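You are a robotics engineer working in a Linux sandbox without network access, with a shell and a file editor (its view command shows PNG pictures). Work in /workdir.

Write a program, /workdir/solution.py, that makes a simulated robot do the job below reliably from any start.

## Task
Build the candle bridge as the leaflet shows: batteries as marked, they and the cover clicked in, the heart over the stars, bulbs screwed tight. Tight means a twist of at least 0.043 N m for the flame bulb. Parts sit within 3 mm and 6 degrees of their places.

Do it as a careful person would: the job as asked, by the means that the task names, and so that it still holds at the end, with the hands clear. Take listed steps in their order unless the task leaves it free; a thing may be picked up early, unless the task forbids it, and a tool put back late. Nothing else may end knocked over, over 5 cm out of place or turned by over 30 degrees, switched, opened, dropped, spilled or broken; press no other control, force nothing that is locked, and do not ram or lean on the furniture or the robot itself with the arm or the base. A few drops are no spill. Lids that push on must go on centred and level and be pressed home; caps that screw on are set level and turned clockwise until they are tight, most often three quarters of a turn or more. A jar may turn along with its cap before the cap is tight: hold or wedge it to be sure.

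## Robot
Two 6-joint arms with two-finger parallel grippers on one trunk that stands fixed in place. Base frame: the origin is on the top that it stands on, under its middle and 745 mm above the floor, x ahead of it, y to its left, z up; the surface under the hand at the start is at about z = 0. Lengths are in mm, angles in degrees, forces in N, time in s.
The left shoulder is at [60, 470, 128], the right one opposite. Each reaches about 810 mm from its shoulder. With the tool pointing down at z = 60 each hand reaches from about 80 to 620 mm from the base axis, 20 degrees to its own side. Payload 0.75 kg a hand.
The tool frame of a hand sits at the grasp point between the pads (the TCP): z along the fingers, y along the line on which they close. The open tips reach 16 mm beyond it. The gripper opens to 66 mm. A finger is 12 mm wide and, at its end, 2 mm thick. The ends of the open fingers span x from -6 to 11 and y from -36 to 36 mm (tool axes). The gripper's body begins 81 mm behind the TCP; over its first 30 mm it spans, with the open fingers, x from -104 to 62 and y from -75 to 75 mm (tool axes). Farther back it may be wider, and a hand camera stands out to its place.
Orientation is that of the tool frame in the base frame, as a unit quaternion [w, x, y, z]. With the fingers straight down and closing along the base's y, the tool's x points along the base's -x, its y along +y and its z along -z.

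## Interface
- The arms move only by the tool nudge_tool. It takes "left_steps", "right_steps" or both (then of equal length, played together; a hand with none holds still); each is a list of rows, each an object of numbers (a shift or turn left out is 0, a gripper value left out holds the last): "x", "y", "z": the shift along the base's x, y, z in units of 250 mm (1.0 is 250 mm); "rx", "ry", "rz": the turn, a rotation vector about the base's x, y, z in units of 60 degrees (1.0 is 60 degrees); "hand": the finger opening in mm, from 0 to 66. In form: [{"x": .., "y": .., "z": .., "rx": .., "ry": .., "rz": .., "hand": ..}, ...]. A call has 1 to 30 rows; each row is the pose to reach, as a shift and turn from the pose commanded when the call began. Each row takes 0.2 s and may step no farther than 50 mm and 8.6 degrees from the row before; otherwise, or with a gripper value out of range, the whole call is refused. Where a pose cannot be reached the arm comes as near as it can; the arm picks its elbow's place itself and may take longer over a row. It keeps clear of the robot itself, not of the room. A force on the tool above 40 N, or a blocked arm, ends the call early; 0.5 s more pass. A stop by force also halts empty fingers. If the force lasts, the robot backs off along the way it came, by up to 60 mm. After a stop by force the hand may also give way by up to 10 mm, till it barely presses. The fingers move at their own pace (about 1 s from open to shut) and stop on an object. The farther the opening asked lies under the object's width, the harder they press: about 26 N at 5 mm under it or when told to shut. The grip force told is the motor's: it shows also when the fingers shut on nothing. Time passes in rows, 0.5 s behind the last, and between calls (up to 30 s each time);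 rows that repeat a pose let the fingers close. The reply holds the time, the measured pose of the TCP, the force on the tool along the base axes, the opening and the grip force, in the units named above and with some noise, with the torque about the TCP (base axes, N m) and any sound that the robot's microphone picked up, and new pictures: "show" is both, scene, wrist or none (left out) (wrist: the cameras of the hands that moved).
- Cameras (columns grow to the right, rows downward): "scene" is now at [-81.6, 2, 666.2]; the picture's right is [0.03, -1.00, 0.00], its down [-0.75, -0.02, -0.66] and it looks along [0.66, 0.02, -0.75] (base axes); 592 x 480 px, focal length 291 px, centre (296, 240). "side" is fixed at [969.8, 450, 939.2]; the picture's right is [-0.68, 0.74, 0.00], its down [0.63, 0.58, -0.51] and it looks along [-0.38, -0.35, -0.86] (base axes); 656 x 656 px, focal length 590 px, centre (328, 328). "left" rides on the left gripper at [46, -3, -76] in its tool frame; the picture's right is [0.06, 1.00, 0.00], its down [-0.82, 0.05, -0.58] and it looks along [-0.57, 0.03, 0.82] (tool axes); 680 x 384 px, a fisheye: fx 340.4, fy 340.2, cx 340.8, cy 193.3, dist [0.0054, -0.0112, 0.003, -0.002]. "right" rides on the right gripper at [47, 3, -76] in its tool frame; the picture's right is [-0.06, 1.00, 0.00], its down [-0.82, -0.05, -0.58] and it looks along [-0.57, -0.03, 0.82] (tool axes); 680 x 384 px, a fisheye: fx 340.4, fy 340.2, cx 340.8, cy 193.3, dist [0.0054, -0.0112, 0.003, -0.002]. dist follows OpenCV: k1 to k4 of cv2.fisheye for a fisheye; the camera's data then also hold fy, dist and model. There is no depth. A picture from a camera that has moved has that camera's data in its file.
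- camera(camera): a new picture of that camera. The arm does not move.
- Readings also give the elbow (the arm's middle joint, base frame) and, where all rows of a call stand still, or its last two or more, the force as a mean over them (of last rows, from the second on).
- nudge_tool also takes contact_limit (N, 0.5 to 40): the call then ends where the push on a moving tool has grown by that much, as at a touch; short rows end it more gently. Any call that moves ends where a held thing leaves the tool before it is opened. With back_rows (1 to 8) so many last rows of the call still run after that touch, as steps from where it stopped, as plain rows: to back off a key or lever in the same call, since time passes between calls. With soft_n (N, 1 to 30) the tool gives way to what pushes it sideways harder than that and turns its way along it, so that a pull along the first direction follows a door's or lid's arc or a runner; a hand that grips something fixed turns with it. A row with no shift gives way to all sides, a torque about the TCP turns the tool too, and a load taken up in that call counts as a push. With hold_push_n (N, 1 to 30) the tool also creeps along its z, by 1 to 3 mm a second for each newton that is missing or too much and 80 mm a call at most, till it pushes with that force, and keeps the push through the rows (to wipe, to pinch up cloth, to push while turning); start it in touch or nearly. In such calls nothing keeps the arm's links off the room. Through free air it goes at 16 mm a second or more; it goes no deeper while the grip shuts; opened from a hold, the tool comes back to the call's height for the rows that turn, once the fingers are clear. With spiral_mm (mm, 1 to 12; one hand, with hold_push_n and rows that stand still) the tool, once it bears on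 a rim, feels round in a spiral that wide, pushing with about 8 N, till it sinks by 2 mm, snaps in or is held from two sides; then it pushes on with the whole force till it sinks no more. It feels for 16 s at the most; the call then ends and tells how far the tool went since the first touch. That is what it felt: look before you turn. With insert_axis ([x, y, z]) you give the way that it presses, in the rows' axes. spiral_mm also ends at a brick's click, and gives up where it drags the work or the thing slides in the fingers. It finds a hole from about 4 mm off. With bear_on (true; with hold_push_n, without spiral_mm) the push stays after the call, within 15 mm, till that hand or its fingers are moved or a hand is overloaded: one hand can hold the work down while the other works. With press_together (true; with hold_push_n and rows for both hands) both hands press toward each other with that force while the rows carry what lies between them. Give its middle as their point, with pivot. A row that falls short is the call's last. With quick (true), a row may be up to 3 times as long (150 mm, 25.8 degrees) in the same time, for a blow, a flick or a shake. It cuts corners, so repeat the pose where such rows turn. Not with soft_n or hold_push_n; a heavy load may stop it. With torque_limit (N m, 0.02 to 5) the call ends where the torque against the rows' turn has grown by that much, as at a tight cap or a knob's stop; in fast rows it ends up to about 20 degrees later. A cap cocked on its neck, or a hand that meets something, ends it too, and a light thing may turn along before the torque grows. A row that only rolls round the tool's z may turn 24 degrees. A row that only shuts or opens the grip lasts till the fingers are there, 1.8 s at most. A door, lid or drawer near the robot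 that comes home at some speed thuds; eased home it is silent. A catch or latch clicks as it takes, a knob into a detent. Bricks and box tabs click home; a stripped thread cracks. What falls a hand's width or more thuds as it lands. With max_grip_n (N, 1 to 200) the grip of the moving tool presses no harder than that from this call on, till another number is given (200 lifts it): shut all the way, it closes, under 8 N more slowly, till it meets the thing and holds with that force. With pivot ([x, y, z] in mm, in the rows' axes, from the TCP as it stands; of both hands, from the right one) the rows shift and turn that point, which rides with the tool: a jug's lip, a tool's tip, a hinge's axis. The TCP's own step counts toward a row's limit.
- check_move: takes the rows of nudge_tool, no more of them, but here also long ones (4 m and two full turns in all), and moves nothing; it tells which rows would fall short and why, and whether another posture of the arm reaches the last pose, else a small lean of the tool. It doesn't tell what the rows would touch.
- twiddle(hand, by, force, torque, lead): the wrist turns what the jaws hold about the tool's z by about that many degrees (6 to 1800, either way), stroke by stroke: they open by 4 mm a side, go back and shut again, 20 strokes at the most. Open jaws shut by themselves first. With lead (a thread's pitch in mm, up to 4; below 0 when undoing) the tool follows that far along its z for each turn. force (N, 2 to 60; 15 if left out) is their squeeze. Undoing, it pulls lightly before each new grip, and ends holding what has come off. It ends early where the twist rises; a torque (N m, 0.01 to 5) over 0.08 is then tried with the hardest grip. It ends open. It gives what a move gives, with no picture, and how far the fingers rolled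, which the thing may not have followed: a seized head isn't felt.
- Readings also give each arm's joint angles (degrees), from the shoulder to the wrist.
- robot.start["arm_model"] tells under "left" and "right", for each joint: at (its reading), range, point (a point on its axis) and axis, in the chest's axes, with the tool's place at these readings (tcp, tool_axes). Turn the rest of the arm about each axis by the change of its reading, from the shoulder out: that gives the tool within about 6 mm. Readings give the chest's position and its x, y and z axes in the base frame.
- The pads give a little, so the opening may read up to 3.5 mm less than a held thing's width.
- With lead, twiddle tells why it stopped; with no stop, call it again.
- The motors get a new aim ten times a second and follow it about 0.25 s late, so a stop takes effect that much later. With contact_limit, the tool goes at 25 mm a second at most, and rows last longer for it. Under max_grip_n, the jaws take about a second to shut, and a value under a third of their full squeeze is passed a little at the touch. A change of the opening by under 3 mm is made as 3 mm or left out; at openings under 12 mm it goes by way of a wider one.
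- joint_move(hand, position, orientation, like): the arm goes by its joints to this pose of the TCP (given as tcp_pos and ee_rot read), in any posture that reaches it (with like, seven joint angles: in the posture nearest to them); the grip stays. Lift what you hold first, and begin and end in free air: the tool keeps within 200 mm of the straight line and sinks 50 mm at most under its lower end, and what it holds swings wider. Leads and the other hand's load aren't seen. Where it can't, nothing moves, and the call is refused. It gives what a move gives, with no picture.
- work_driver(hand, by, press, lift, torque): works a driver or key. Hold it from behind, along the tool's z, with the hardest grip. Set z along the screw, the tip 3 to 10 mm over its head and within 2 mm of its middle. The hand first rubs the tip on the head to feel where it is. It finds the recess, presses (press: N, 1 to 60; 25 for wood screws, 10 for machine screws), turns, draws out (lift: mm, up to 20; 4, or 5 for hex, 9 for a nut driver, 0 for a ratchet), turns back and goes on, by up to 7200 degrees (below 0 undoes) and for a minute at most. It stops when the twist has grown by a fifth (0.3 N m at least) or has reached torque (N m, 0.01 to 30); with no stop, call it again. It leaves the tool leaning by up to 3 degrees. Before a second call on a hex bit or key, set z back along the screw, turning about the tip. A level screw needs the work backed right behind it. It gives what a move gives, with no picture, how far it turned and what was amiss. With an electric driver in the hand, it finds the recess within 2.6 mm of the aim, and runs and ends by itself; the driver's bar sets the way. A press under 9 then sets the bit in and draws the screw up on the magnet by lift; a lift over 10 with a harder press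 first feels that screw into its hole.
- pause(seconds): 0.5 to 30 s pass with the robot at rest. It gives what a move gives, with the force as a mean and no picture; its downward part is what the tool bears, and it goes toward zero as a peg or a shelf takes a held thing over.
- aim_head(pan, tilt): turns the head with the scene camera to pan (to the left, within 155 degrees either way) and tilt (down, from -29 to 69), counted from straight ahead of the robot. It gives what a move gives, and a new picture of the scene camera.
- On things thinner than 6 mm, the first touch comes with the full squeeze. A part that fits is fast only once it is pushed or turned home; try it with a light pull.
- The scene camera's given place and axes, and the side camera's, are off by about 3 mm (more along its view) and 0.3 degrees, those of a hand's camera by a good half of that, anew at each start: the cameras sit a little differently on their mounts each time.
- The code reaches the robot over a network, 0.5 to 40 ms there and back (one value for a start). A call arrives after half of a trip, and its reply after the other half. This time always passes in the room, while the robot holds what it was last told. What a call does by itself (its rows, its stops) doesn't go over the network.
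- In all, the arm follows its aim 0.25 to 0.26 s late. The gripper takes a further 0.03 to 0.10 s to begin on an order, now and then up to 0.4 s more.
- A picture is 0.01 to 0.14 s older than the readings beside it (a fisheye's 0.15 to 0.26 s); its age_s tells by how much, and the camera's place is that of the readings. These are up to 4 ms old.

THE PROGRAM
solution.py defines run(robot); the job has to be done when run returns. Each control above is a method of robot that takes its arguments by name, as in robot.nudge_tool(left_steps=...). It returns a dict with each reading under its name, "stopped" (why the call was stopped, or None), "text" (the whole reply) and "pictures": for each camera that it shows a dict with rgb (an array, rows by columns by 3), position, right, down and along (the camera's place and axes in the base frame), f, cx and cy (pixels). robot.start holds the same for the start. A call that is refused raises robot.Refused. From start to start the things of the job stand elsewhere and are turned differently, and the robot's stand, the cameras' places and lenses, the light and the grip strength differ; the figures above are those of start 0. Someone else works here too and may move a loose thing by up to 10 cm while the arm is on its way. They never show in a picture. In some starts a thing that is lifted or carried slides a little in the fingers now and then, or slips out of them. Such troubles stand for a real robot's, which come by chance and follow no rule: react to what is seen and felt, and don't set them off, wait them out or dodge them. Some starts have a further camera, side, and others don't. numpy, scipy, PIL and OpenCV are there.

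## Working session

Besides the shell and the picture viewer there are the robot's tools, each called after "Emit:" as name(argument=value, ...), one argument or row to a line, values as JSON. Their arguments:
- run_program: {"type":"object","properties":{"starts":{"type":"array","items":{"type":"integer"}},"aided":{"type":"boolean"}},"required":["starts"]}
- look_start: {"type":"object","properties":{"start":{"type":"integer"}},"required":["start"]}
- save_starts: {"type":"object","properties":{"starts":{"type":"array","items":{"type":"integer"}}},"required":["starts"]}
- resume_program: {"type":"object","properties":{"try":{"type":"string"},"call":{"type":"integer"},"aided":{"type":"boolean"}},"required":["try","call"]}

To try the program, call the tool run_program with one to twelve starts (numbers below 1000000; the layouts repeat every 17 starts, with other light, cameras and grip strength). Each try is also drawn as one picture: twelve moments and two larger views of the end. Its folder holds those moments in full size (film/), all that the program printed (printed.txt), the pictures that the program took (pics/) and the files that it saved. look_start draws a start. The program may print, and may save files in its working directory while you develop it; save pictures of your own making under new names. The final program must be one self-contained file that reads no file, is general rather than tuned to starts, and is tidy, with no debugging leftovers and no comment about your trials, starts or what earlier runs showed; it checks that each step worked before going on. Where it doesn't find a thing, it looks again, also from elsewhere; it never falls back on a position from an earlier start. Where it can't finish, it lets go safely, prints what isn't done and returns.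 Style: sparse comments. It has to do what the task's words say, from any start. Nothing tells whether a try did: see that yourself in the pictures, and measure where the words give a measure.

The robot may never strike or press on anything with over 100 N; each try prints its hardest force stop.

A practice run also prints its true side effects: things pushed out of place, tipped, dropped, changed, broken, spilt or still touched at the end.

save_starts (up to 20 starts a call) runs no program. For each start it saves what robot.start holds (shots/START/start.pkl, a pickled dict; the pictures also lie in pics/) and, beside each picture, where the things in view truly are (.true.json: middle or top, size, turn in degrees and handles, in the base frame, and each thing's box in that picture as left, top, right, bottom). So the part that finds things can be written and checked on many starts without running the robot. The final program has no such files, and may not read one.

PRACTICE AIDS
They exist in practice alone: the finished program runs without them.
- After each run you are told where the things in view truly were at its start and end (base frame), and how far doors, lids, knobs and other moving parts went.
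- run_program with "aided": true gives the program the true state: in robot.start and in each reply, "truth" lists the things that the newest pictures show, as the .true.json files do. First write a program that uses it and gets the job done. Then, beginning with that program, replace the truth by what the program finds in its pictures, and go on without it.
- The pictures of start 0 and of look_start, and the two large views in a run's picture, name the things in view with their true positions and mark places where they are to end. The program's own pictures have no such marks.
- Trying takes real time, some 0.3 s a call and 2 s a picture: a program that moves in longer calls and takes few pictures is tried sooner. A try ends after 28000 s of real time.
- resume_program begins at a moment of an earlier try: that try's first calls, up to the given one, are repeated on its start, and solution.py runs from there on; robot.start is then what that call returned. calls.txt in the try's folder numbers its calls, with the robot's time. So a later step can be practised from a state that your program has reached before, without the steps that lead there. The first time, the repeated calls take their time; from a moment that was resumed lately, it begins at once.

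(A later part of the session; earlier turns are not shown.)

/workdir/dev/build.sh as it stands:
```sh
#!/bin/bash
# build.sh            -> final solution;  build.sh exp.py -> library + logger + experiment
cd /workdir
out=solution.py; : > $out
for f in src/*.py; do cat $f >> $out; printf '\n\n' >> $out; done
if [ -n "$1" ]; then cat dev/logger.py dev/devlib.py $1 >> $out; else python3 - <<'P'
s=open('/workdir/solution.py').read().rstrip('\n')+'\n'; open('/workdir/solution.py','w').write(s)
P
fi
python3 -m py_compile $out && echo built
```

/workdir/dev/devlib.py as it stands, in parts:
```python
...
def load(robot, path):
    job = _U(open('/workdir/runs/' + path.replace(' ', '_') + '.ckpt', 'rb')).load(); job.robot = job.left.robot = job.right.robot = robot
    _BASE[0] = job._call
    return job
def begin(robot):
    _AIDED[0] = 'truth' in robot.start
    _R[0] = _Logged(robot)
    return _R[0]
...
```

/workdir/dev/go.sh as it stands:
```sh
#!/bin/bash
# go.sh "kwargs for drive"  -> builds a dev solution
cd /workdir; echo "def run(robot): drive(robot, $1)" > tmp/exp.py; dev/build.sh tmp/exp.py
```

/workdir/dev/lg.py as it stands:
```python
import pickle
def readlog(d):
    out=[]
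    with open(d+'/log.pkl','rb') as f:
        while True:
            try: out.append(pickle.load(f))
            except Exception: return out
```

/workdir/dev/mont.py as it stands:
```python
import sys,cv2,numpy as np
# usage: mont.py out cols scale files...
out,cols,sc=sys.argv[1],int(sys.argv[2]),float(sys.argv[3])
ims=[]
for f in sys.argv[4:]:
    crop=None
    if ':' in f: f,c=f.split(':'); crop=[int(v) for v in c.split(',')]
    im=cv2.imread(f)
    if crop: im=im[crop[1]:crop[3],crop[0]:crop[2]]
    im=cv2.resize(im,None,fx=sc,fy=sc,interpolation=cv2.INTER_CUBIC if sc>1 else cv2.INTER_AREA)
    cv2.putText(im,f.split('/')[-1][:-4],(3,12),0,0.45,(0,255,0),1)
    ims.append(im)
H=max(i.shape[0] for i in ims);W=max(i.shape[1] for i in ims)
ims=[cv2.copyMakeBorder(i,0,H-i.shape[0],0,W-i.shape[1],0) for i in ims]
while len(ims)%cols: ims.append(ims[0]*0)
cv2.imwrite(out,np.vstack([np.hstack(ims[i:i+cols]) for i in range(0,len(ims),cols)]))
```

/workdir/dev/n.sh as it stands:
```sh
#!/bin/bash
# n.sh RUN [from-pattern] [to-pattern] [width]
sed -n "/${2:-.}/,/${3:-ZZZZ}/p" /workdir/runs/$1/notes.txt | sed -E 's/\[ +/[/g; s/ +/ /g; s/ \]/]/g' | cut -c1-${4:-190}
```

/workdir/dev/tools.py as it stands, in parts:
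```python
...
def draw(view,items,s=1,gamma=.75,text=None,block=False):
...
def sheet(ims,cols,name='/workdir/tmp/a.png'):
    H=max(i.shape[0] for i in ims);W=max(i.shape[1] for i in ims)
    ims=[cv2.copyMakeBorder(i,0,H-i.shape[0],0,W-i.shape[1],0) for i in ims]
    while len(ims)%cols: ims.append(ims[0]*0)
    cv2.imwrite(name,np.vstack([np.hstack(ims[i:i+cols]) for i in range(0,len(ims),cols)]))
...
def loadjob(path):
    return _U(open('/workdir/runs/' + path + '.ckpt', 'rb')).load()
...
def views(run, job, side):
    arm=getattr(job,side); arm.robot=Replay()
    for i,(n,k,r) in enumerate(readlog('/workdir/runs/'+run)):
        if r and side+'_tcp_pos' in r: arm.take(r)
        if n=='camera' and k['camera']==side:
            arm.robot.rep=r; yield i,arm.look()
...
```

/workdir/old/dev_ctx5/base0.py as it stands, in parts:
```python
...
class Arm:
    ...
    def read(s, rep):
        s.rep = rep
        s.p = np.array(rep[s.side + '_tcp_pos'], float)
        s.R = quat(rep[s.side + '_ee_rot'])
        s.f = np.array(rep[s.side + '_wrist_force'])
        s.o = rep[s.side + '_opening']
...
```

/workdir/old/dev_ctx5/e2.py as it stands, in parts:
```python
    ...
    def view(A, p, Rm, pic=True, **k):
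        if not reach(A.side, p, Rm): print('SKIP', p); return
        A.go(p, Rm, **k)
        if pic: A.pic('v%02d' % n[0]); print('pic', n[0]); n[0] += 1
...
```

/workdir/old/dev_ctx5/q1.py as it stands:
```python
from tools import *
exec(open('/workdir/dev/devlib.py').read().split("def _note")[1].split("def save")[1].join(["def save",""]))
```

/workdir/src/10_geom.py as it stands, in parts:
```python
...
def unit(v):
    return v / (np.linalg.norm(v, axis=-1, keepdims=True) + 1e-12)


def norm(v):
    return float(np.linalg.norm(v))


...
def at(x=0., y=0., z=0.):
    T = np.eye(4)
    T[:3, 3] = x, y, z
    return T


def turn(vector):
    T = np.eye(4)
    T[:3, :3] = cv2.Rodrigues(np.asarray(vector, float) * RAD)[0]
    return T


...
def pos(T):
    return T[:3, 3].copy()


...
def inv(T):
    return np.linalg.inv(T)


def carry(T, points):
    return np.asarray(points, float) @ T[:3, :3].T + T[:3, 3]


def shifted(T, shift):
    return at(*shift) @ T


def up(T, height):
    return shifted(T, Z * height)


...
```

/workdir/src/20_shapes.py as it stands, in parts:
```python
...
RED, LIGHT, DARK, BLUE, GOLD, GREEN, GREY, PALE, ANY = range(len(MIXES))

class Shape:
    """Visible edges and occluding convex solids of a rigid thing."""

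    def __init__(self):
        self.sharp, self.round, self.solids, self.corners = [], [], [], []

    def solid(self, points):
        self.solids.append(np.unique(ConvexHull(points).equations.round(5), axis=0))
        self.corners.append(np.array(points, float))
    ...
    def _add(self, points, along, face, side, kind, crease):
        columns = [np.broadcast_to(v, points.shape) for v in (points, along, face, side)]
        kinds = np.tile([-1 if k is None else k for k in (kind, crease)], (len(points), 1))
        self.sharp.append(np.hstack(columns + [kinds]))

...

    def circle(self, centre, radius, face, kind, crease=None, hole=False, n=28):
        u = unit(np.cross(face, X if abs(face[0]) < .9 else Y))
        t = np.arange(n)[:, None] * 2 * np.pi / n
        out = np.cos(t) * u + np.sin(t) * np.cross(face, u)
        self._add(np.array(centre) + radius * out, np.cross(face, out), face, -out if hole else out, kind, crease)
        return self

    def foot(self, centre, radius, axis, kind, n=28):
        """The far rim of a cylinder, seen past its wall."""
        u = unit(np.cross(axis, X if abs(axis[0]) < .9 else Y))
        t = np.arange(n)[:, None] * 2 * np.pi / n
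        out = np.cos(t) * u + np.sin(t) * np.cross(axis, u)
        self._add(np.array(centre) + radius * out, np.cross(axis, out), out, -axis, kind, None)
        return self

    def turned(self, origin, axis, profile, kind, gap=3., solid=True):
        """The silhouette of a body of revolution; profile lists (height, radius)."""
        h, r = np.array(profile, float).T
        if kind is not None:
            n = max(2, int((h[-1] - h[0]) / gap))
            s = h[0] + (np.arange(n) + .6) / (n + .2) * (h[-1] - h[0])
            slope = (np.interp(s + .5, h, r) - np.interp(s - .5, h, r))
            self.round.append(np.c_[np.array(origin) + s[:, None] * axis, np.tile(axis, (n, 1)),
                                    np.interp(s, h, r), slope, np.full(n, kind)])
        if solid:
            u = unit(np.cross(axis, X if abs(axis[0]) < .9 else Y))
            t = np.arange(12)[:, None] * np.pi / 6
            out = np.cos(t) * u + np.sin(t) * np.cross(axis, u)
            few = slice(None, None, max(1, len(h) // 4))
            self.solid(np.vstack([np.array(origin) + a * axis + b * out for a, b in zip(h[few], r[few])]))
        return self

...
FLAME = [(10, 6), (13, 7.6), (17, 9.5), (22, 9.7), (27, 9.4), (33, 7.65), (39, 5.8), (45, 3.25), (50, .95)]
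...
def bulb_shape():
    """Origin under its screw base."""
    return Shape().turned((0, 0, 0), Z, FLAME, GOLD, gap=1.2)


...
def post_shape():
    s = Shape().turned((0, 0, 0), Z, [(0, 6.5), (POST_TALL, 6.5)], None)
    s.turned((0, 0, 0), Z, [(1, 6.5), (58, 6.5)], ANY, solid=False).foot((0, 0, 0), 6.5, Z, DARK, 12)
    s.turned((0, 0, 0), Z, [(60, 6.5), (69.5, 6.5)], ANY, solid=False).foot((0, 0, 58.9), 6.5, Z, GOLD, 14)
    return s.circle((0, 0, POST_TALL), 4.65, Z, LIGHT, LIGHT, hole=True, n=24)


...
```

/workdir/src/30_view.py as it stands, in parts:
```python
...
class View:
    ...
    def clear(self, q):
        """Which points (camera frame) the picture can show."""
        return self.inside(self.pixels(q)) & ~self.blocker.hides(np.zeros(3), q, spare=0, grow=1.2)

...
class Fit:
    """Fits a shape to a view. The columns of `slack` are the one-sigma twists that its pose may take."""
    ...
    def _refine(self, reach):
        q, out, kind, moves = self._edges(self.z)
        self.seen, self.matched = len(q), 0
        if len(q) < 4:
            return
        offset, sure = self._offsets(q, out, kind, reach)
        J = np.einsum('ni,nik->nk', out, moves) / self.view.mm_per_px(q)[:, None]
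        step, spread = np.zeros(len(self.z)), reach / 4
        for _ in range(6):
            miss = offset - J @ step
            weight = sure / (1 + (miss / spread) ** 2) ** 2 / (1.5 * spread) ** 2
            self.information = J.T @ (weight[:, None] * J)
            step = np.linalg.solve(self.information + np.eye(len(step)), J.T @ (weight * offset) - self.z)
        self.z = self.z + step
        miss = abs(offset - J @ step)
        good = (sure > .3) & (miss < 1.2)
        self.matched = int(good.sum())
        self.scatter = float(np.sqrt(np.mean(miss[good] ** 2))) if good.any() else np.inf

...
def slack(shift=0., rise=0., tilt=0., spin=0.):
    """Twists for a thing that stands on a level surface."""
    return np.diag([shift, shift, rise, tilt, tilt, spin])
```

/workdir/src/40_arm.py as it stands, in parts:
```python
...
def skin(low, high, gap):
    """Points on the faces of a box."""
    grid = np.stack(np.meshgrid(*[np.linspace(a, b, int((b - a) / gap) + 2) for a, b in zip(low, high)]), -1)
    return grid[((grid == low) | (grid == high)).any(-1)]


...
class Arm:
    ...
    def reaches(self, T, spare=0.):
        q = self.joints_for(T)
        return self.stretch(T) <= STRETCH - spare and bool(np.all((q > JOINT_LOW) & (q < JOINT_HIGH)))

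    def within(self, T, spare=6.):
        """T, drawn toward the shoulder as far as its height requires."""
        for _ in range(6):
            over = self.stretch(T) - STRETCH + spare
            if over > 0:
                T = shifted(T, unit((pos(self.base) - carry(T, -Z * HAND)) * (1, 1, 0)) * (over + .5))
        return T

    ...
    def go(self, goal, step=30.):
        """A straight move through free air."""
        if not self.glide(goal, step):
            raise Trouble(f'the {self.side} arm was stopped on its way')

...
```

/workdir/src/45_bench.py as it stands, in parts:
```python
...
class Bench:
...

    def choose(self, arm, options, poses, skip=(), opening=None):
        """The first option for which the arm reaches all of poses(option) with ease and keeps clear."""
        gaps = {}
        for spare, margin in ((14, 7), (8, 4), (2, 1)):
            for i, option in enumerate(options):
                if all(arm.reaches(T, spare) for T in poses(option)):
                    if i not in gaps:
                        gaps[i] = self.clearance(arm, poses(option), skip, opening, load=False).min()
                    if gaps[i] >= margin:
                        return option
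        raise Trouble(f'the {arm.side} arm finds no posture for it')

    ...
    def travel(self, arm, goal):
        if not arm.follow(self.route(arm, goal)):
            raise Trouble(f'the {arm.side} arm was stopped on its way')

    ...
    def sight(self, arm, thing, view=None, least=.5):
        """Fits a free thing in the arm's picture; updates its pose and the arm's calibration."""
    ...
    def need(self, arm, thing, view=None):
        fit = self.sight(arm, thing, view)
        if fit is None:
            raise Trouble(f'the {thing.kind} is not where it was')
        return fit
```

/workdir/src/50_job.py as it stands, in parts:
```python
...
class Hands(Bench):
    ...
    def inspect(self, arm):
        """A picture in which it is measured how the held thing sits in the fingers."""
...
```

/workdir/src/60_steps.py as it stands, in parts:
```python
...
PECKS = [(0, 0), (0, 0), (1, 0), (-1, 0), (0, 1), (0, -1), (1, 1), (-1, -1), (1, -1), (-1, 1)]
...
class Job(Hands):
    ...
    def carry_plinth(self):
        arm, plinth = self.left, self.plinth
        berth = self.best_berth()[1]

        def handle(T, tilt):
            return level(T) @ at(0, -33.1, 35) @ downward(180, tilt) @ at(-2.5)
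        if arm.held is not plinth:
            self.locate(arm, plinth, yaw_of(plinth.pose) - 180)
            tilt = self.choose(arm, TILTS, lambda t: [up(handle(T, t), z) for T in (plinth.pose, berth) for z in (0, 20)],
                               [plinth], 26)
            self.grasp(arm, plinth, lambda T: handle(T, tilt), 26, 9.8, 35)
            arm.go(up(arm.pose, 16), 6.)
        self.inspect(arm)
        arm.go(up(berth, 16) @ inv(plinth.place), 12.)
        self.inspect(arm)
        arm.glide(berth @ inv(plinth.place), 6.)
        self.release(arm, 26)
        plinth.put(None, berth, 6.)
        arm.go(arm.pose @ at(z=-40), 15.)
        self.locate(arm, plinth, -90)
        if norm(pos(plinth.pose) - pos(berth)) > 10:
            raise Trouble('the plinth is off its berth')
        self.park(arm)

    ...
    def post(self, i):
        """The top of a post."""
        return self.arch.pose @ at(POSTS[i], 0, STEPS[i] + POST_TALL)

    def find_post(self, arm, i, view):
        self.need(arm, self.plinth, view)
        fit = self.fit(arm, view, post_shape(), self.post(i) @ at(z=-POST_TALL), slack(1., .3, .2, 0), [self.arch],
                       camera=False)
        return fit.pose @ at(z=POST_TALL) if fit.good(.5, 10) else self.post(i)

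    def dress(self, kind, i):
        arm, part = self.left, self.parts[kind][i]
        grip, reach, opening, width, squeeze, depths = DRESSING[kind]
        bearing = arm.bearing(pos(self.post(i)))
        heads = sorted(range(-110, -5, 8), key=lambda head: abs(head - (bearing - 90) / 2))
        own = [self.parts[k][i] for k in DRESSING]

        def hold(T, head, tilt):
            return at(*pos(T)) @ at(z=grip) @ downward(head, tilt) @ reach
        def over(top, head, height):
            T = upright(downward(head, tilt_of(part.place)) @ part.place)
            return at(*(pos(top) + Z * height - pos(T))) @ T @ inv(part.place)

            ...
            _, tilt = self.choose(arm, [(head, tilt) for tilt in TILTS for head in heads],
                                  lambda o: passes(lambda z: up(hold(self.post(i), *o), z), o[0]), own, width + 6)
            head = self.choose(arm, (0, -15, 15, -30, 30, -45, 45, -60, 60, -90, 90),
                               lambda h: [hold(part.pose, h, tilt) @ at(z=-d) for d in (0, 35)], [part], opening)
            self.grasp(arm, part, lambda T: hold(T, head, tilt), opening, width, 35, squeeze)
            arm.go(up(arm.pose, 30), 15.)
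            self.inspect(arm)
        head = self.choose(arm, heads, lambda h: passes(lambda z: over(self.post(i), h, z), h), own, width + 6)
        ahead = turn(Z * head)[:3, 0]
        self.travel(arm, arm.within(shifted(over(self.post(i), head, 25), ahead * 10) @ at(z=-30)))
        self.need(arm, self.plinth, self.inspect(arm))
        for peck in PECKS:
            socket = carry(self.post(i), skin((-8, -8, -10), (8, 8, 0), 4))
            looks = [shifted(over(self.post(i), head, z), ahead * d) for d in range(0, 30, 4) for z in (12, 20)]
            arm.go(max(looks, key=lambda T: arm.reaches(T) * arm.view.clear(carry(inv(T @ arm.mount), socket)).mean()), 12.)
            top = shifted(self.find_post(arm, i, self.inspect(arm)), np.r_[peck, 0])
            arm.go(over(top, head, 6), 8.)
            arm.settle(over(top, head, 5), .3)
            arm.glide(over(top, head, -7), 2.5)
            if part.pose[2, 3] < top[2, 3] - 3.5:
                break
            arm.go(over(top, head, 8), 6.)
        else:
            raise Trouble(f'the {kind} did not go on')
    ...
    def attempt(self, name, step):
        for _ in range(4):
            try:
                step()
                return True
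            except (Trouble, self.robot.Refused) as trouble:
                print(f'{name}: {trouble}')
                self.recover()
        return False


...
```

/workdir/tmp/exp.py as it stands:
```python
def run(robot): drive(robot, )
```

```bash
cd /workdir && python3 - <<'E'
import re
def sub(f,a,b,n=1):
    s=open(f).read(); assert s.count(a)>=1,(f,a); open(f,'w').write(s.replace(a,b) if n==0 else s.replace(a,b,n))
sub('src/45_bench.py','''    def choose(self, arm, options, poses, skip=(), opening=None):
        """The first option for which the arm reaches all of poses(option) with ease and keeps clear."""
        gaps = {}
        for spare, margin in ((14, 7), (8, 4), (2, 1)):''','''    def choose(self, arm, options, poses, skip=(), opening=None, ease=20, load=False):
        """The first option for which the arm reaches all of poses(option) with ease and keeps clear."""
        gaps = {}
        for spare, margin in ((ease, 7), (14, 7), (8, 4), (2, 1)):''')
sub('src/45_bench.py','skip, opening, load=False).min()','skip, opening, load).min()')
sub('src/60_steps.py','''for z in (0, 20)],
                               [plinth], 26)''','''for z in (0, 25)],
                               [plinth], 26, ease=45)''')
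sub('src/60_steps.py','arm.go(up(arm.pose, 16), 6.)','arm.go(up(arm.pose, 24), 6.)')
sub('src/60_steps.py','arm.go(up(berth, 16) @ inv(plinth.place), 12.)','arm.go(up(berth, 24) @ inv(plinth.place), 12.)')
sub('src/60_steps.py','''    def dress(self, kind, i):''','''    def peer(self, arm, i, poses, head):
        """The pose, shifted as little as may be from one of these, from which a post's top shows past the load."""
        socket = carry(self.post(i), skin((-10, -10, -14), (10, 10, 2), 5))
        shifts = [turn(Z * head)[:3, :3] @ (ahead, aside, 0) for ahead in range(-56, 33, 8) for aside in range(-32, 33, 8)]
        options = [(arm.view.clear(carry(inv(shifted(T, shift) @ arm.mount), socket)).mean() - norm(shift) / 200,
                    shifted(T, shift)) for T in poses for shift in shifts if arm.reaches(shifted(T, shift), 2)]
        options.sort(key=lambda option: -option[0])
        return self.choose(arm, [T for _, T in options[:40]], lambda T: [T], ease=14, load=True)

    def dress(self, kind, i):''')
sub('src/60_steps.py','''        ahead = turn(Z * head)[:3, 0]
        self.travel(arm, arm.within(shifted(over(self.post(i), head, 25), ahead * 10) @ at(z=-30)))
        self.need(arm, self.plinth, self.inspect(arm))
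        for peck in PECKS:
            socket = carry(self.post(i), skin((-8, -8, -10), (8, 8, 0), 4))
            looks = [shifted(over(self.post(i), head, z), ahead * d) for d in range(0, 30, 4) for z in (12, 20)]
            arm.go(max(looks, key=lambda T: arm.reaches(T) * arm.view.clear(carry(inv(T @ arm.mount), socket)).mean()), 12.)
''','''        self.travel(arm, self.peer(arm, i, [over(self.post(i), head, z) for z in (50, 60)], head))
        self.sight(arm, self.plinth, self.inspect(arm))
        for peck in PECKS:
            self.travel(arm, self.peer(arm, i, [over(self.post(i), head, z) for z in (12, 20)], head))
''')
sub('src/60_steps.py','''        self.need(arm, self.plinth, view)
        fit = self.fit(arm, view, post_shape()''','''        self.need(arm, self.plinth, view)
        fit = self.fit(arm, view, post_shape()''')
sub('src/60_steps.py','for _ in range(4):\n            try:','for _ in range(6):\n            try:')
E
dev/go.sh "resume='024_start10/sleeve 5'"
```

```text
built
```

Emit:
resume_program(
  try="024_start10",
  call=393,
)

```text
start 10: the program ran to its end; ended at 866 s after 144 calls; force stops 0; side effects: none; picture: runs/025_start10/film.png
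truly, at the start (base frame, mm): candle plinth middle [423.0, 65.0, 21.0], turned 83.0 degrees; stepped arch middle [474.0, -346.0, 101.0], turned -178.0 degrees; drip ring middle [614.0, 331.0, 10.0], turned 94.0 degrees; candle sleeve middle [609.0, 406.0, 37.0], turned 94.0 degrees; drip ring middle [551.0, 326.0, 10.0], turned 94.0 degrees; candle sleeve middle [545.0, 401.0, 37.0], turned 94.0 degrees; drip ring middle [487.0, 321.0, 10.0], turned 94.0 degrees; candle sleeve middle [481.0, 396.0, 37.0], turned 94.0 degrees; drip ring middle [423.0, 317.0, 10.0], turned 94.0 degrees; candle sleeve middle [417.0, 391.0, 37.0], turned 94.0 degrees; drip ring middle [359.0, 312.0, 10.0], turned 94.0 degrees; candle sleeve middle [354.0, 387.0, 37.0], turned 94.0 degrees; blue battery middle [585.0, -182.0, 17.0], turned 92.0 degrees; blue battery middle [515.0, -184.0, 17.0], turned 92.0 degrees; blue battery middle [445.0, -187.0, 17.0], turned 92.0 degrees; battery cover middle [471.0, -269.0, 15.0], turned -178.0 degrees
truly, at the end (base frame, mm): candle plinth middle [310.0, 52.0, 21.0], turned 89.0 degrees; stepped arch middle [311.0, 52.0, 121.0], turned 89.0 degrees; drip ring middle [311.0, 51.0, 153.0], turned 17.0 degrees; candle sleeve middle [311.0, 52.0, 183.0], turned 17.0 degrees; drip ring middle [310.0, -8.0, 118.0], turned 19.0 degrees; candle sleeve middle [309.0, -7.0, 148.0], turned 18.0 degrees; drip ring middle [312.0, 112.0, 118.0], turned 26.0 degrees; candle sleeve middle [313.0, 111.0, 148.0], turned 26.0 degrees; drip ring middle [308.0, -68.0, 83.0], turned 17.0 degrees; candle sleeve middle [308.0, -68.0, 113.0], turned 33.0 degrees; drip ring middle [314.0, 172.0, 83.0], turned 25.0 degrees; candle sleeve middle [314.0, 172.0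, 113.0], turned 25.0 degrees; blue battery middle [312.0, 113.0, 21.0], turned 89.0 degrees; blue battery middle [310.0, 52.0, 21.0], turned 89.0 degrees; blue battery middle [309.0, -9.0, 21.0], turned 89.0 degrees; battery cover middle [310.0, 52.0, 48.0], turned 89.0 degrees
bulb 5: the bulb is not where it was
bulb 5: the bulb is not where it was
bulb 5: the bulb is not where it was
bulb 5: the bulb is not where it was
bulb 5: the bulb is not where it was
bulb 5: the bulb is not where it was
GAVE UP bulb 5
```

```bash
cd /workdir && dev/n.sh 025_start10 "STEP bulb 5" | head -12; ls runs/025_start10/fit*.jpg | tail -8; R=runs/025_start10; F=$(ls $R/fit*.jpg | tail -6 | head -1); python3 dev/mont.py tmp/a.png 1 0.9 $F
```

```text
STEP bulb 5
511 choose overlook<locate (0, 0, 0)
512 travel<overlook<locate miss [-0.5 0.2 1.2] l [346.9 462.2 142.2] F [8.6 -0.8 1.8] tq 0.01 open 28.7 
513 fingers 66.0 l [347. 462.2 141.9] F [2.5 0.1 1.5] tq 0.00 open 65.7 
514 fit 33 fit<sight<locate 16/16 sc 0.09 moved [0.3 2.1 -0. -0. -0. 0.] cam [0. -0.1 0.2 -0. 0. 0.]
514 TROUBLE search<locate<dress<drive the bulb is not where it was
516 fingers 51.8 r [306. -508.3 301.7] F [-1.1 0.2 -0.9] tq -0.02 open 51.8 
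517 choose overlook<locate (0, 0, 0)
518 travel<overlook<locate miss [-0. 0.3 2.] l [347.3 462.3 143.] F [-7.4 1. -3.4] tq -0.05 open 65.7 
519 fit 34 fit<sight<locate 16/16 sc 0.04 moved [0.4 2.2 0. -0. 0. -0.] cam [-0. -0.1 -0. -0. 0. 0.]
519 TROUBLE search<locate<dress<drive the bulb is not where it was
521 choose overlook<locate (0, 0, 0)
runs/025_start10/fit031.jpg
runs/025_start10/fit032.jpg
runs/025_start10/fit033.jpg
runs/025_start10/fit034.jpg
runs/025_start10/fit035.jpg
runs/025_start10/fit036.jpg
runs/025_start10/fit037.jpg
runs/025_start10/fit038.jpg
```

View /workdir/tmp/a.png

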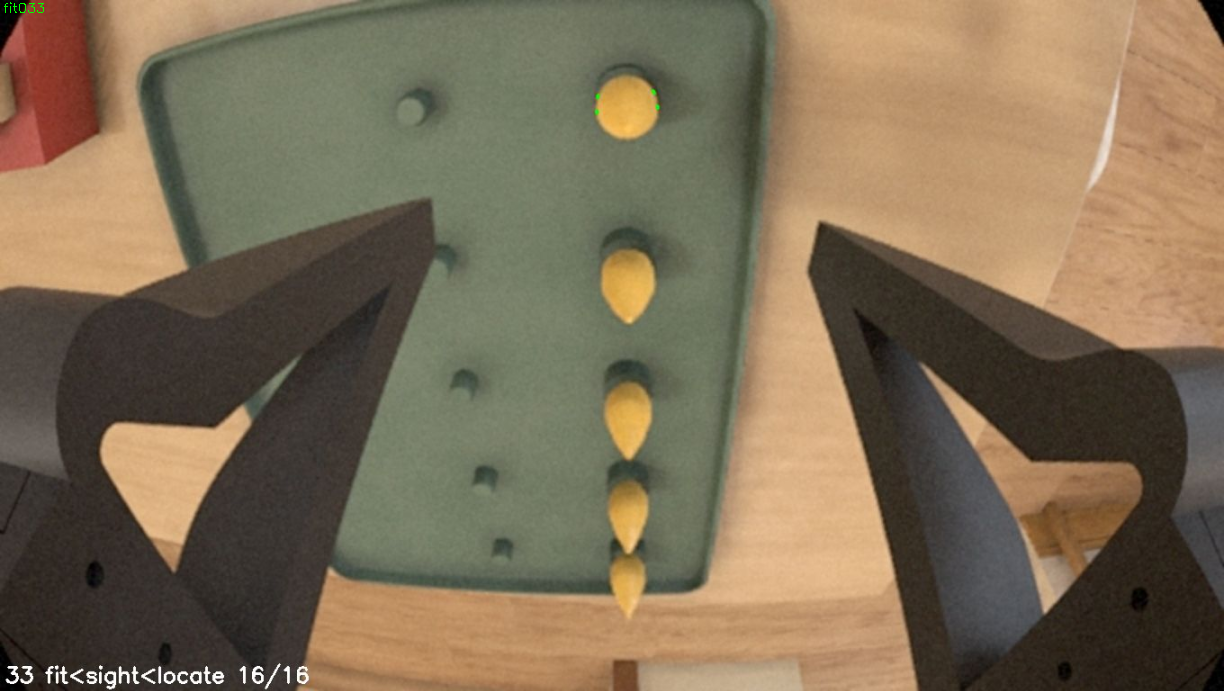

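```bash
cd /workdir && cat > dev/ed.py <<'E'
def sub(f,a,b,n=1):
    f='/workdir/src/'+f if '/' not in f else f
    s=open(f).read(); assert s.count(a)>=1,(f,a); assert n==0 or s.count(a)==1,('many',f,a); open(f,'w').write(s.replace(a,b))
def between(f,a,b,new):
    """replace from the start of a up to (not including) b"""
    f='/workdir/src/'+f if '/' not in f else f
    s=open(f).read(); i=s.index(a); j=s.index(b,i+1) if b else len(s); open(f,'w').write(s[:i]+new+s[j:])
E
python3 - <<'E'
import sys; sys.path.insert(0,'dev')
from ed import *
between('20_shapes.py','    def circle(self','    def turned(self','''    def circle(self, centre, radius, face, kind, crease=None, hole=False, n=28):
        out = spokes(face, n)
        self._add(np.array(centre) + radius * out, np.cross(face, out), face, -out if hole else out, kind, crease)
        return self

    def foot(self, centre, radius, axis, kind, n=28):
        """The far rim of a cylinder, seen past its wall."""
        out = spokes(axis, n)
        self._add(np.array(centre) + radius * out, np.cross(axis, out), out, -axis, kind, None)
        return self

    def bulges(self, profile, kind, n=40):
        """The rims at which an upright body of revolution bends."""
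        out = spokes(Z, n)
        for (a, ra), (b, rb), (c, rc) in zip(profile, profile[1:], profile[2:]):
            below, above = unit(out * (b - a) + Z * (ra - rb)), unit(out * (c - b) + Z * (rb - rc))
            self._add(Z * b + rb * out, np.cross(Z, out), above, below, kind, None)
        return self

''')
sub('20_shapes.py','''            u = unit(np.cross(axis, X if abs(axis[0]) < .9 else Y))
            t = np.arange(12)[:, None] * np.pi / 6
            out = np.cos(t) * u + np.sin(t) * np.cross(axis, u)
            few = slice(None, None, max(1, len(h) // 4))
''','''            out, few = spokes(axis, 12), slice(None, None, max(1, len(h) // 4))
''')
sub('20_shapes.py','''class Shape:''','''def spokes(axis, n):
    u = unit(np.cross(axis, X if abs(axis[0]) < .9 else Y))
    t = np.arange(n)[:, None] * 2 * np.pi / n
    return np.cos(t) * u + np.sin(t) * np.cross(axis, u)


class Shape:''')
sub('20_shapes.py','FLAME, GOLD, gap=1.2)','FLAME, GOLD, gap=1.2).bulges(FLAME, GOLD)')
E
cat > tmp/t.py <<'E'
import sys; sys.path.insert(0,'/workdir/dev')
from tools import *
job=loadjob('025_start10/sleeve_3')
ims=[]
for i,v in views('025_start10',job,'left'):
    if i<118: continue
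    fs=[Fit(v,bulb_shape(),b.pose,slack(6,.2,.05,0)) for b in job.parts['bulb'].values()]
    print([(f.matched,f.seen,pos(f.pose)) for f in fs]); ims.append(draw(v,fs,s=2)[:, 400:1000]); break
sheet(ims,1)
E
python3 tmp/t.py
```

```text
[(36, 36, array([345.37, 464.13,   3.99])), (77, 77, array([408.47, 468.58,   4.  ])), (72, 72, array([471.64, 473.28,   4.  ])), (68, 68, array([535.36, 478.13,   4.  ])), (59, 69, array([597.7, 482.9,   4. ]))]
```

View /workdir/tmp/a.png

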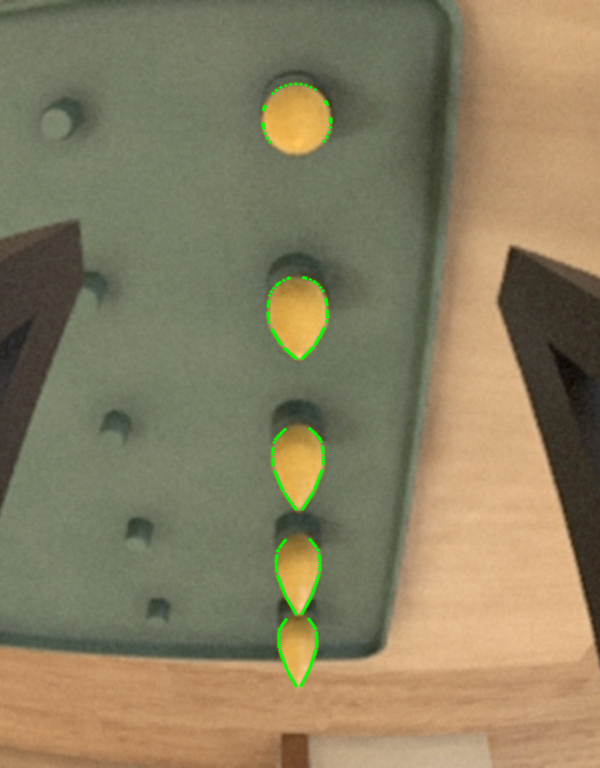

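```bash
cd /workdir && grep CHECKP runs/025_start10/notes.txt; head -3 runs/025_start10/calls.txt | cut -c1-200; wc -l runs/025_start10/calls.txt; dev/go.sh "resume='025_start10/sleeve 3'"
```

```text
CHECKPOINT sleeve 1 call 427 t 695.6 cpu 5
CHECKPOINT sleeve 4 call 454 t 742.4 cpu 9
CHECKPOINT sleeve 2 call 479 t 787.2 cpu 14
CHECKPOINT sleeve 3 call 511 t 841.5 cpu 18
1 0.8 s joint_move
2 1.5 s joint_move
3 2.9 s nudge_tool
537 runs/025_start10/calls.txt
built
```

Emit:
resume_program(
  try="025_start10",
  call=511,
)

```text
start 10: the program ran to its end; ended at 866 s after 26 calls; force stops 0; side effects: none; picture: runs/026_start10/film.png
truly, at the start (base frame, mm): candle plinth middle [423.0, 65.0, 21.0], turned 83.0 degrees; stepped arch middle [474.0, -346.0, 101.0], turned -178.0 degrees; drip ring middle [614.0, 331.0, 10.0], turned 94.0 degrees; candle sleeve middle [609.0, 406.0, 37.0], turned 94.0 degrees; drip ring middle [551.0, 326.0, 10.0], turned 94.0 degrees; candle sleeve middle [545.0, 401.0, 37.0], turned 94.0 degrees; drip ring middle [487.0, 321.0, 10.0], turned 94.0 degrees; candle sleeve middle [481.0, 396.0, 37.0], turned 94.0 degrees; drip ring middle [423.0, 317.0, 10.0], turned 94.0 degrees; candle sleeve middle [417.0, 391.0, 37.0], turned 94.0 degrees; drip ring middle [359.0, 312.0, 10.0], turned 94.0 degrees; candle sleeve middle [354.0, 387.0, 37.0], turned 94.0 degrees; blue battery middle [585.0, -182.0, 17.0], turned 92.0 degrees; blue battery middle [515.0, -184.0, 17.0], turned 92.0 degrees; blue battery middle [445.0, -187.0, 17.0], turned 92.0 degrees; battery cover middle [471.0, -269.0, 15.0], turned -178.0 degrees
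truly, at the end (base frame, mm): candle plinth middle [310.0, 52.0, 21.0], turned 89.0 degrees; stepped arch middle [311.0, 52.0, 121.0], turned 89.0 degrees; drip ring middle [311.0, 51.0, 153.0], turned 17.0 degrees; candle sleeve middle [311.0, 52.0, 183.0], turned 17.0 degrees; drip ring middle [310.0, -8.0, 118.0], turned 19.0 degrees; candle sleeve middle [309.0, -7.0, 148.0], turned 18.0 degrees; drip ring middle [312.0, 112.0, 118.0], turned 26.0 degrees; candle sleeve middle [313.0, 111.0, 148.0], turned 26.0 degrees; drip ring middle [308.0, -68.0, 83.0], turned 17.0 degrees; candle sleeve middle [308.0, -68.0, 113.0], turned 33.0 degrees; drip ring middle [314.0, 172.0, 83.0], turned 25.0 degrees; candle sleeve middle [314.0, 172.0, 113.0], turned 25.0 degrees; battery cover middle [310.0, 52.0, 48.0], turned 89.0 degrees; flame bulb middle [603.0, 481.0, 29.0], turned 94.0 degrees; flame bulb middle [539.0, 476.0, 29.0], turned 94.0 degrees; flame bulb middle [475.0, 471.0, 29.0], turned 94.0 degrees
bulb 5: the bulb is not where it was
bulb 5: the bulb is not where it was
bulb 5: the bulb is not where it was
bulb 5: the bulb is not where it was
bulb 5: the bulb is not where it was
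bulb 5: the bulb is not where it was
GAVE UP bulb 5
```

```bash
cd /workdir && grep " fit " runs/026_start10/notes.txt | head -2 | cut -c1-100; python3 - <<'E'
import sys; sys.path.insert(0,'dev')
from ed import *
sub('/workdir/dev/devlib.py','''    _BASE[0] = job._call
''','''    _BASE[0] = job._call
    for t in job.things:
        make = {'ring': ring_shape, 'sleeve': sleeve_shape, 'bulb': bulb_shape, 'battery': cell_shape, 'arch': arch_shape}.get(t.kind)
        if make: t.shape = make()
''')
E
dev/go.sh "resume='025_start10/sleeve 3'"
```

```text
514    fit 1 fit<sight<locate 16/16 sc 0.12 moved [ 0.5  2.2  0.   0.   0.  -0. ] cam [-0.  -0.1 -0.
519    fit 2 fit<sight<locate 16/16 sc 0.06 moved [ 0.5  2.2 -0.   0.   0.  -0. ] cam [-0.  -0.1  0.
built
```

Emit:
resume_program(
  try="025_start10",
  call=511,
)

```text
start 10: the program ran to its end; ended at 2444 s after 1105 calls; force stops 0; side effects: none; picture: runs/027_start10/film.png
truly, at the start (base frame, mm): candle plinth middle [423.0, 65.0, 21.0], turned 83.0 degrees; stepped arch middle [474.0, -346.0, 101.0], turned -178.0 degrees; drip ring middle [614.0, 331.0, 10.0], turned 94.0 degrees; candle sleeve middle [609.0, 406.0, 37.0], turned 94.0 degrees; drip ring middle [551.0, 326.0, 10.0], turned 94.0 degrees; candle sleeve middle [545.0, 401.0, 37.0], turned 94.0 degrees; drip ring middle [487.0, 321.0, 10.0], turned 94.0 degrees; candle sleeve middle [481.0, 396.0, 37.0], turned 94.0 degrees; drip ring middle [423.0, 317.0, 10.0], turned 94.0 degrees; candle sleeve middle [417.0, 391.0, 37.0], turned 94.0 degrees; drip ring middle [359.0, 312.0, 10.0], turned 94.0 degrees; candle sleeve middle [354.0, 387.0, 37.0], turned 94.0 degrees; blue battery middle [585.0, -182.0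, 17.0], turned 92.0 degrees; blue battery middle [515.0, -184.0, 17.0], turned 92.0 degrees; blue battery middle [445.0, -187.0, 17.0], turned 92.0 degrees; battery cover middle [471.0, -269.0, 15.0], turned -178.0 degrees
truly, at the end (base frame, mm): candle plinth middle [310.0, 54.0, 21.0], turned 89.0 degrees; stepped arch middle [310.0, 54.0, 121.0], turned 89.0 degrees; drip ring middle [310.0, 55.0, 153.0], turned 17.0 degrees; candle sleeve middle [311.0, 54.0, 183.0], turned 20.0 degrees; drip ring middle [309.0, -5.0, 118.0], turned 19.0 degrees; candle sleeve middle [308.0, -5.0, 148.0], turned 25.0 degrees; drip ring middle [312.0, 114.0, 118.0], turned 25.0 degrees; candle sleeve middle [312.0, 115.0, 148.0], turned 25.0 degrees; drip ring middle [307.0, -65.0, 83.0], turned 17.0 degrees; candle sleeve middle [307.0, -65.0, 113.0], turned 34.0 degrees; drip ring middle [314.0, 174.0, 83.0], turned 25.0 degrees; candle sleeve middle [313.0, 175.0, 113.0], turned 25.0 degrees; battery cover middle [310.0, 54.0, 48.0], turned 89.0 degrees; flame bulb middle [310.0, 54.0, 232.0], turned 16.0 degrees; flame bulb middle [309.0, -6.0, 197.0], turned 24.0 degrees; flame bulb middle [312.0, 114.0, 197.0], turned 23.0 degrees
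DONE 1616
```

```bash
cd /workdir && cat > dev/bulbs.py <<'E'
import sys,re
for run in sys.argv[1:]:
    cur=None; out=[]
    for l in open('/workdir/runs/%s/notes.txt'%run):
        if l.startswith('STEP'):
            cur=l.strip() if 'tightening' in l else None
            if cur: out.append('\n'+run+' '+cur+': ')
        elif cur:
            m=re.match(r'\d+ roll (\S+) twist (\S+)',l)
            if m:
                a=float(m[1]); out.append(' |' if a<0 else ' %s%d'%('' if a>10 else '*',round(float(m[2])*100)))
            if 'TROUBLE' in l or 'STOPPED' in l or 'HEARD' in l: out.append(' <'+l.strip()[:90]+'>')
    print(''.join(out))
E
python3 dev/bulbs.py 027_start10; grep CHECKP runs/027_start10/notes.txt; dev/n.sh 027_start10 "STEP bulb 5" "STEP bulb 1" | head -64 | sed -E 's/ tq [-0-9.]+//' | cut -c1-160
```

```text
027_start10 STEP tightening bulb 5:  | 5 2 0 5 2 2 2 -1 6 0 9 *2 *4 *4 *3 2 4 5 5 | 4 9 *3 *8 *2 *-1 4 1 2 3 5 4 2 2 3 4 2 4 6 | -1 6 4 4 -1 4 7 6 2 3 0 3 7 3 4 4 | 3 3 5 2 3 6 11 *8 *13 *15 *12
027_start10 STEP tightening bulb 1:  | 3 1 | 2 4 | 9 *6 *1 *8 *4 | 4 5 | 3 7 | 2 7 | 4 4 | 4 4 | 3 1 | 5 6 | 4 5 | -3 3 | 6 8 | 4 5 | 2 7 | 5 7 | 2 6 | 7 6 | 6 4 | 3 3 | 2 8 | 2 0 | 3 7 | 4 4 | 6 6 | 8 6 | 0 7 | 8 13 *10 *10 *16 *18
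027_start10 STEP tightening bulb 4:  | 2 0 8 5 2 2 5 3 2 4 -1 3 6 7 2 5 | 3 4 4 2 7 3 6 6 3 7 4 4 3 4 2 5 | 7 2 5 5 5 2 1 4 1 4 1 4 3 2 3 5 | 5 1 5 4 2 9 *11 *15 *14 *15
027_start10 STEP tightening bulb 2:  | 5 5 6 5 3 5 3 6 3 7 3 2 3 0 2 0 | 3 3 2 2 3 0 1 0 3 2 1 3 3 -1 -1 3 | 4 5 5 3 0 2 0 4 4 3 6 4 2 6 -2 2 | 3 4 4 4 7 10 *14 *16 *14 *16
027_start10 STEP tightening bulb 3:  | 3 8 7 5 0 2 2 4 5 5 2 0 4 5 1 5 | 4 0 5 10 *3 *6 *2 *5 2 3 5 4 -1 1 2 9 *8 *1 *4 *8 0 4 -2 | 5 3 0 5 5 3 5 -2 3 6 2 -1 6 1 6 5 | 5 4 4 6 5 13 *12 *5 *9 *11
CHECKPOINT bulb 5 call 535 t 881.4 cpu 4
CHECKPOINT tightening bulb 5 call 665 t 1070.5 cpu 11
CHECKPOINT bulb 1 call 692 t 1119.6 cpu 17
CHECKPOINT tightening bulb 1 call 1142 t 1715.4 cpu 57
CHECKPOINT bulb 4 call 1168 t 1759.3 cpu 62
CHECKPOINT tightening bulb 4 call 1289 t 1944.7 cpu 69
CHECKPOINT bulb 2 call 1320 t 1996.2 cpu 74
CHECKPOINT tightening bulb 2 call 1450 t 2190.7 cpu 82
CHECKPOINT bulb 3 call 1478 t 2239.0 cpu 86
CHECKPOINT tightening bulb 3 call 1615 t 2440.0 cpu 94
STEP bulb 5
511 choose overlook<locate (0, 0, 0)
512 travel<overlook<locate miss [0. -0.2 0.6] l [347.4 461.7 141.6] F [9. -0.6 1.6] open 28.7 
513 fingers 66.0 l [347.5 461.9 141.4] F [2.7 -0.1 1.7] open 65.7 
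514 fit 1 fit<sight<locate 36/36 sc 0.17 moved [0.8 2.4 -0. 0. -0. -0.] cam [-0. -0.1 0.1 -0. 0. 0.]
514 choose dress<drive (-70, 0)
514 choose dress<drive 0
515 travel<grasp<dress miss [-0. 0. 2.7] l [345.6 464.4 73.6] F [0.9 -0. 4.3] open 65.7 
516 fit 2 fit<sight<need 75/75 sc 0.14 moved [0. -0.6 -0. 0. -0. -0.] cam [0.2 0.2 1.1 -0.1 0. 0.]
517 fingers 34 l [345.3 464.6 72.5] F [1.3 -0.2 2.7] open 35.7 
517 settle True [-0.4 0.8 1.6 -0. -0.4 -0.1] l [345.3 464.6 72.5] F [1.3 -0.2 2.7] open 35.7 
518 glide<go<grasp miss [0.6 -0.2 1.6] l [346.2 463.5 41.5] F [1. 0.4 4.6] open 35.7 
519 settle True [0.4 -0.1 0.7 -0. -0.2 -0.1] l [346.1 463.6 36.6] F [1.8 -0.6 4.7] open 35.7 
520 fingers 0 l [345.4 463.8 34.6] F [2.3 -0.3 3.1] open 18.1 
521 glide<go<dress miss [0.4 -0. 1.8] l [345.9 463.8 66.4] F [0.3 0. -6.5] open 18.1 held [346.3 463.8 35.7] 
522 fit 3 inspect<dress<drive 51/51 sc 0.33 moved [-0.1 0.1 -1.3 0.1 0.7 0.]
522 choose dress<drive -70
522 choose peer<dress [[-0.3 0.9 0. 314.6]
 [0.9 0.3 -0. 175.1]
 [-0. -0. -1. 229.2]
 [0. 0. 0. 1.]]
523 travel<dress<drive miss [-1.3 -0.6 -0.] l [313.3 174.5 229.2] F [-3.8 4.1 -2.4] open 18.1 held [313.4 173.9 197.2] 
524 fit 4 inspect<dress<drive 51/51 sc 0.31 moved [-0. -0.2 -0.3 -0.2 0.1 -0.]
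524 fit 5 fit<sight<dress 183/281 sc 0.42 moved [-0.6 -0.2 0. 0. 0. -0.1] cam [-0.1 0.2 -0.2 -0.1 -0.2 0.]
524 choose peer<dress [[-0.3 0.9 0. 317.]
 [0.9 0.3 -0. 167.5]
 [-0. 0. -1. 199.5]
 [0. 0. 0. 1.]]
525 travel<dress<drive miss [-0.5 0.2 -0.9] l [316.4 167.7 198.6] F [-0.3 0.9 2.3] open 18.1 held [316.7 167.1 166.3] 
526 fit 6 inspect<dress<drive 47/51 sc 0.27 moved [0. -0. 0. -0. -0. -0.]
526 fit 7 fit<sight<need 172/280 sc 0.50 moved [-0.3 0.4 -0. 0. 0. 0.] cam [-0. 0. -0. -0.1 -0.1 0.]
526 fit 8 fit<find_post<dress 20/24 sc 0.23 moved [-0.1 -0.2 0. 0. -0. 0.]
527 glide<go<dress miss [-0.1 -0.3 0.3] l [313.6 174.9 185.8] F [8.1 -9.8 2.9] open 18.1 held [313.9 174.2 153.6] 
527 settle True [-0.1 -0.3 1.3 -0.1 -0.1 -0.1] l [313.6 174.9 185.8] F [8.1 -9.8 2.9] open 18.1 held [313.9 174.2 153.6] 
528 glide<dress<drive miss [0.1 -0.6 0.5] l [313.9 174.6 173.] F [-0.7 -0.4 1.8] open 18.1 held [314.2 173.9 140.8] 
528 choose dress<drive 7.0
529 glide<dress<drive miss [-0.3 -0.2 0.5] l [313.5 175. 173.] F [-0.2 -0.1 0.7] open 18.1 held [313.7 174.3 140.8] 
531 fingers 26.4 l [313.6 175.1 173.1] F [1.5 -1.6 -0.9] open 26.0 
533 glide<withdraw<dress miss [-0.2 0.6 0.5] l [313.4 175.7 197.7] F [0.6 -1. -5.9] open 26.0 
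534 glide<withdraw<dress miss [-0.1 0.2 0.6] l [313.3 175.9 222.4] F [0.6 -0.8 -5.6] open 26.0 
535 glide<withdraw<dress miss [-0.3 0.3 0.8] l [313. 176.2 247.2] F [-5.4 6.2 -6.1] open 26.0 
CHECKPOINT bulb 5 call 535 t 881.4 cpu 4
STEP tightening bulb 5
535 choose overlook<screw (np.float64(-49.28329186454581), 0, 0)
536 travel<overlook<screw miss [-0.1 0.4 -0.1] l [315.7 173.3 233.2] F [2.1 -2.2 4.6] open 26.0 
537 fingers 66.0 l [315.5 173.7 233.2] F [0.4 -0.2 0.4] open 65.9 
538 fit 9 fit<sight<seen 358/547 sc 0.53 moved [0.2 0.4 0. 0. -0. 0.2] cam [0.1 -0.1 -0.2 0. 0.1 -0.]
538 fit 10 seen<screw<drive 43/55 sc 0.32 moved [-0.4 -0.3 -0.2 -0.5 0.4 -0.]
539 fingers 30 l [315.5 173.3 233.] F [0.1 -0.2 -0.1] open 30.0 
540 travel<screw<drive miss [-0.2 0.1 0.6] l [313.5 175.2 215.7] F [8.3 -9.6 3.9] open 30.0 
541 glide<go<screw miss [-0.6 -0.1 -0.2] l [313. 175. 172.9] F [1.7 -2.5 4.5] open 30.0 
542 roll -160.0 twist -0.030 [313.4 176.1 172.1] 30.0 
543 fit 11 fit<sight<seen 214/279 sc 0.54 moved [-0.4 -0. 0. 0. -0. -0.2] cam [0.3 -0. -0.5 0. 0.2 0.]
543 fit 12 seen<screw<drive 62/71 sc 0.41 moved [-0.8 1.1 -1.3 0.1 0.4 -0.]
546 settle True [0.2 -0.3 0.2 -0.1 -0.1 0.1] l [313.2 176. 172.2] F [5.3 -6.6 1.7] open 30.0 
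547 fingers 0 l [312.6 176.1 172.2] F [3.5 -4.5 0.] open 18.1 
548 bear 2 l [313. 176. 172.] F [4.8 -4.9 10.] open 18.1 
549 roll 20.0 twist 0.050 [313.4 176.2 172.] 18.1 
550 roll 20.0 twist 0.020 [313.3 176.1 172.] 18.1 
551 roll 20.0 twist -0.001 [313.4 175.9 172.] 18.1 
552 roll 20.0 twist 0.049 [313.2 175.8 171.9] 18.1 
553 roll 20.0 twist 0.019 [312.7 175.5 171.9] 18.1 
554 roll 20.0 twist 0.020 [312.4 175.1 171.9] 18.1 
555 roll 20.0 twist 0.019 [312.2 174.9 171.9] 18.1 
```

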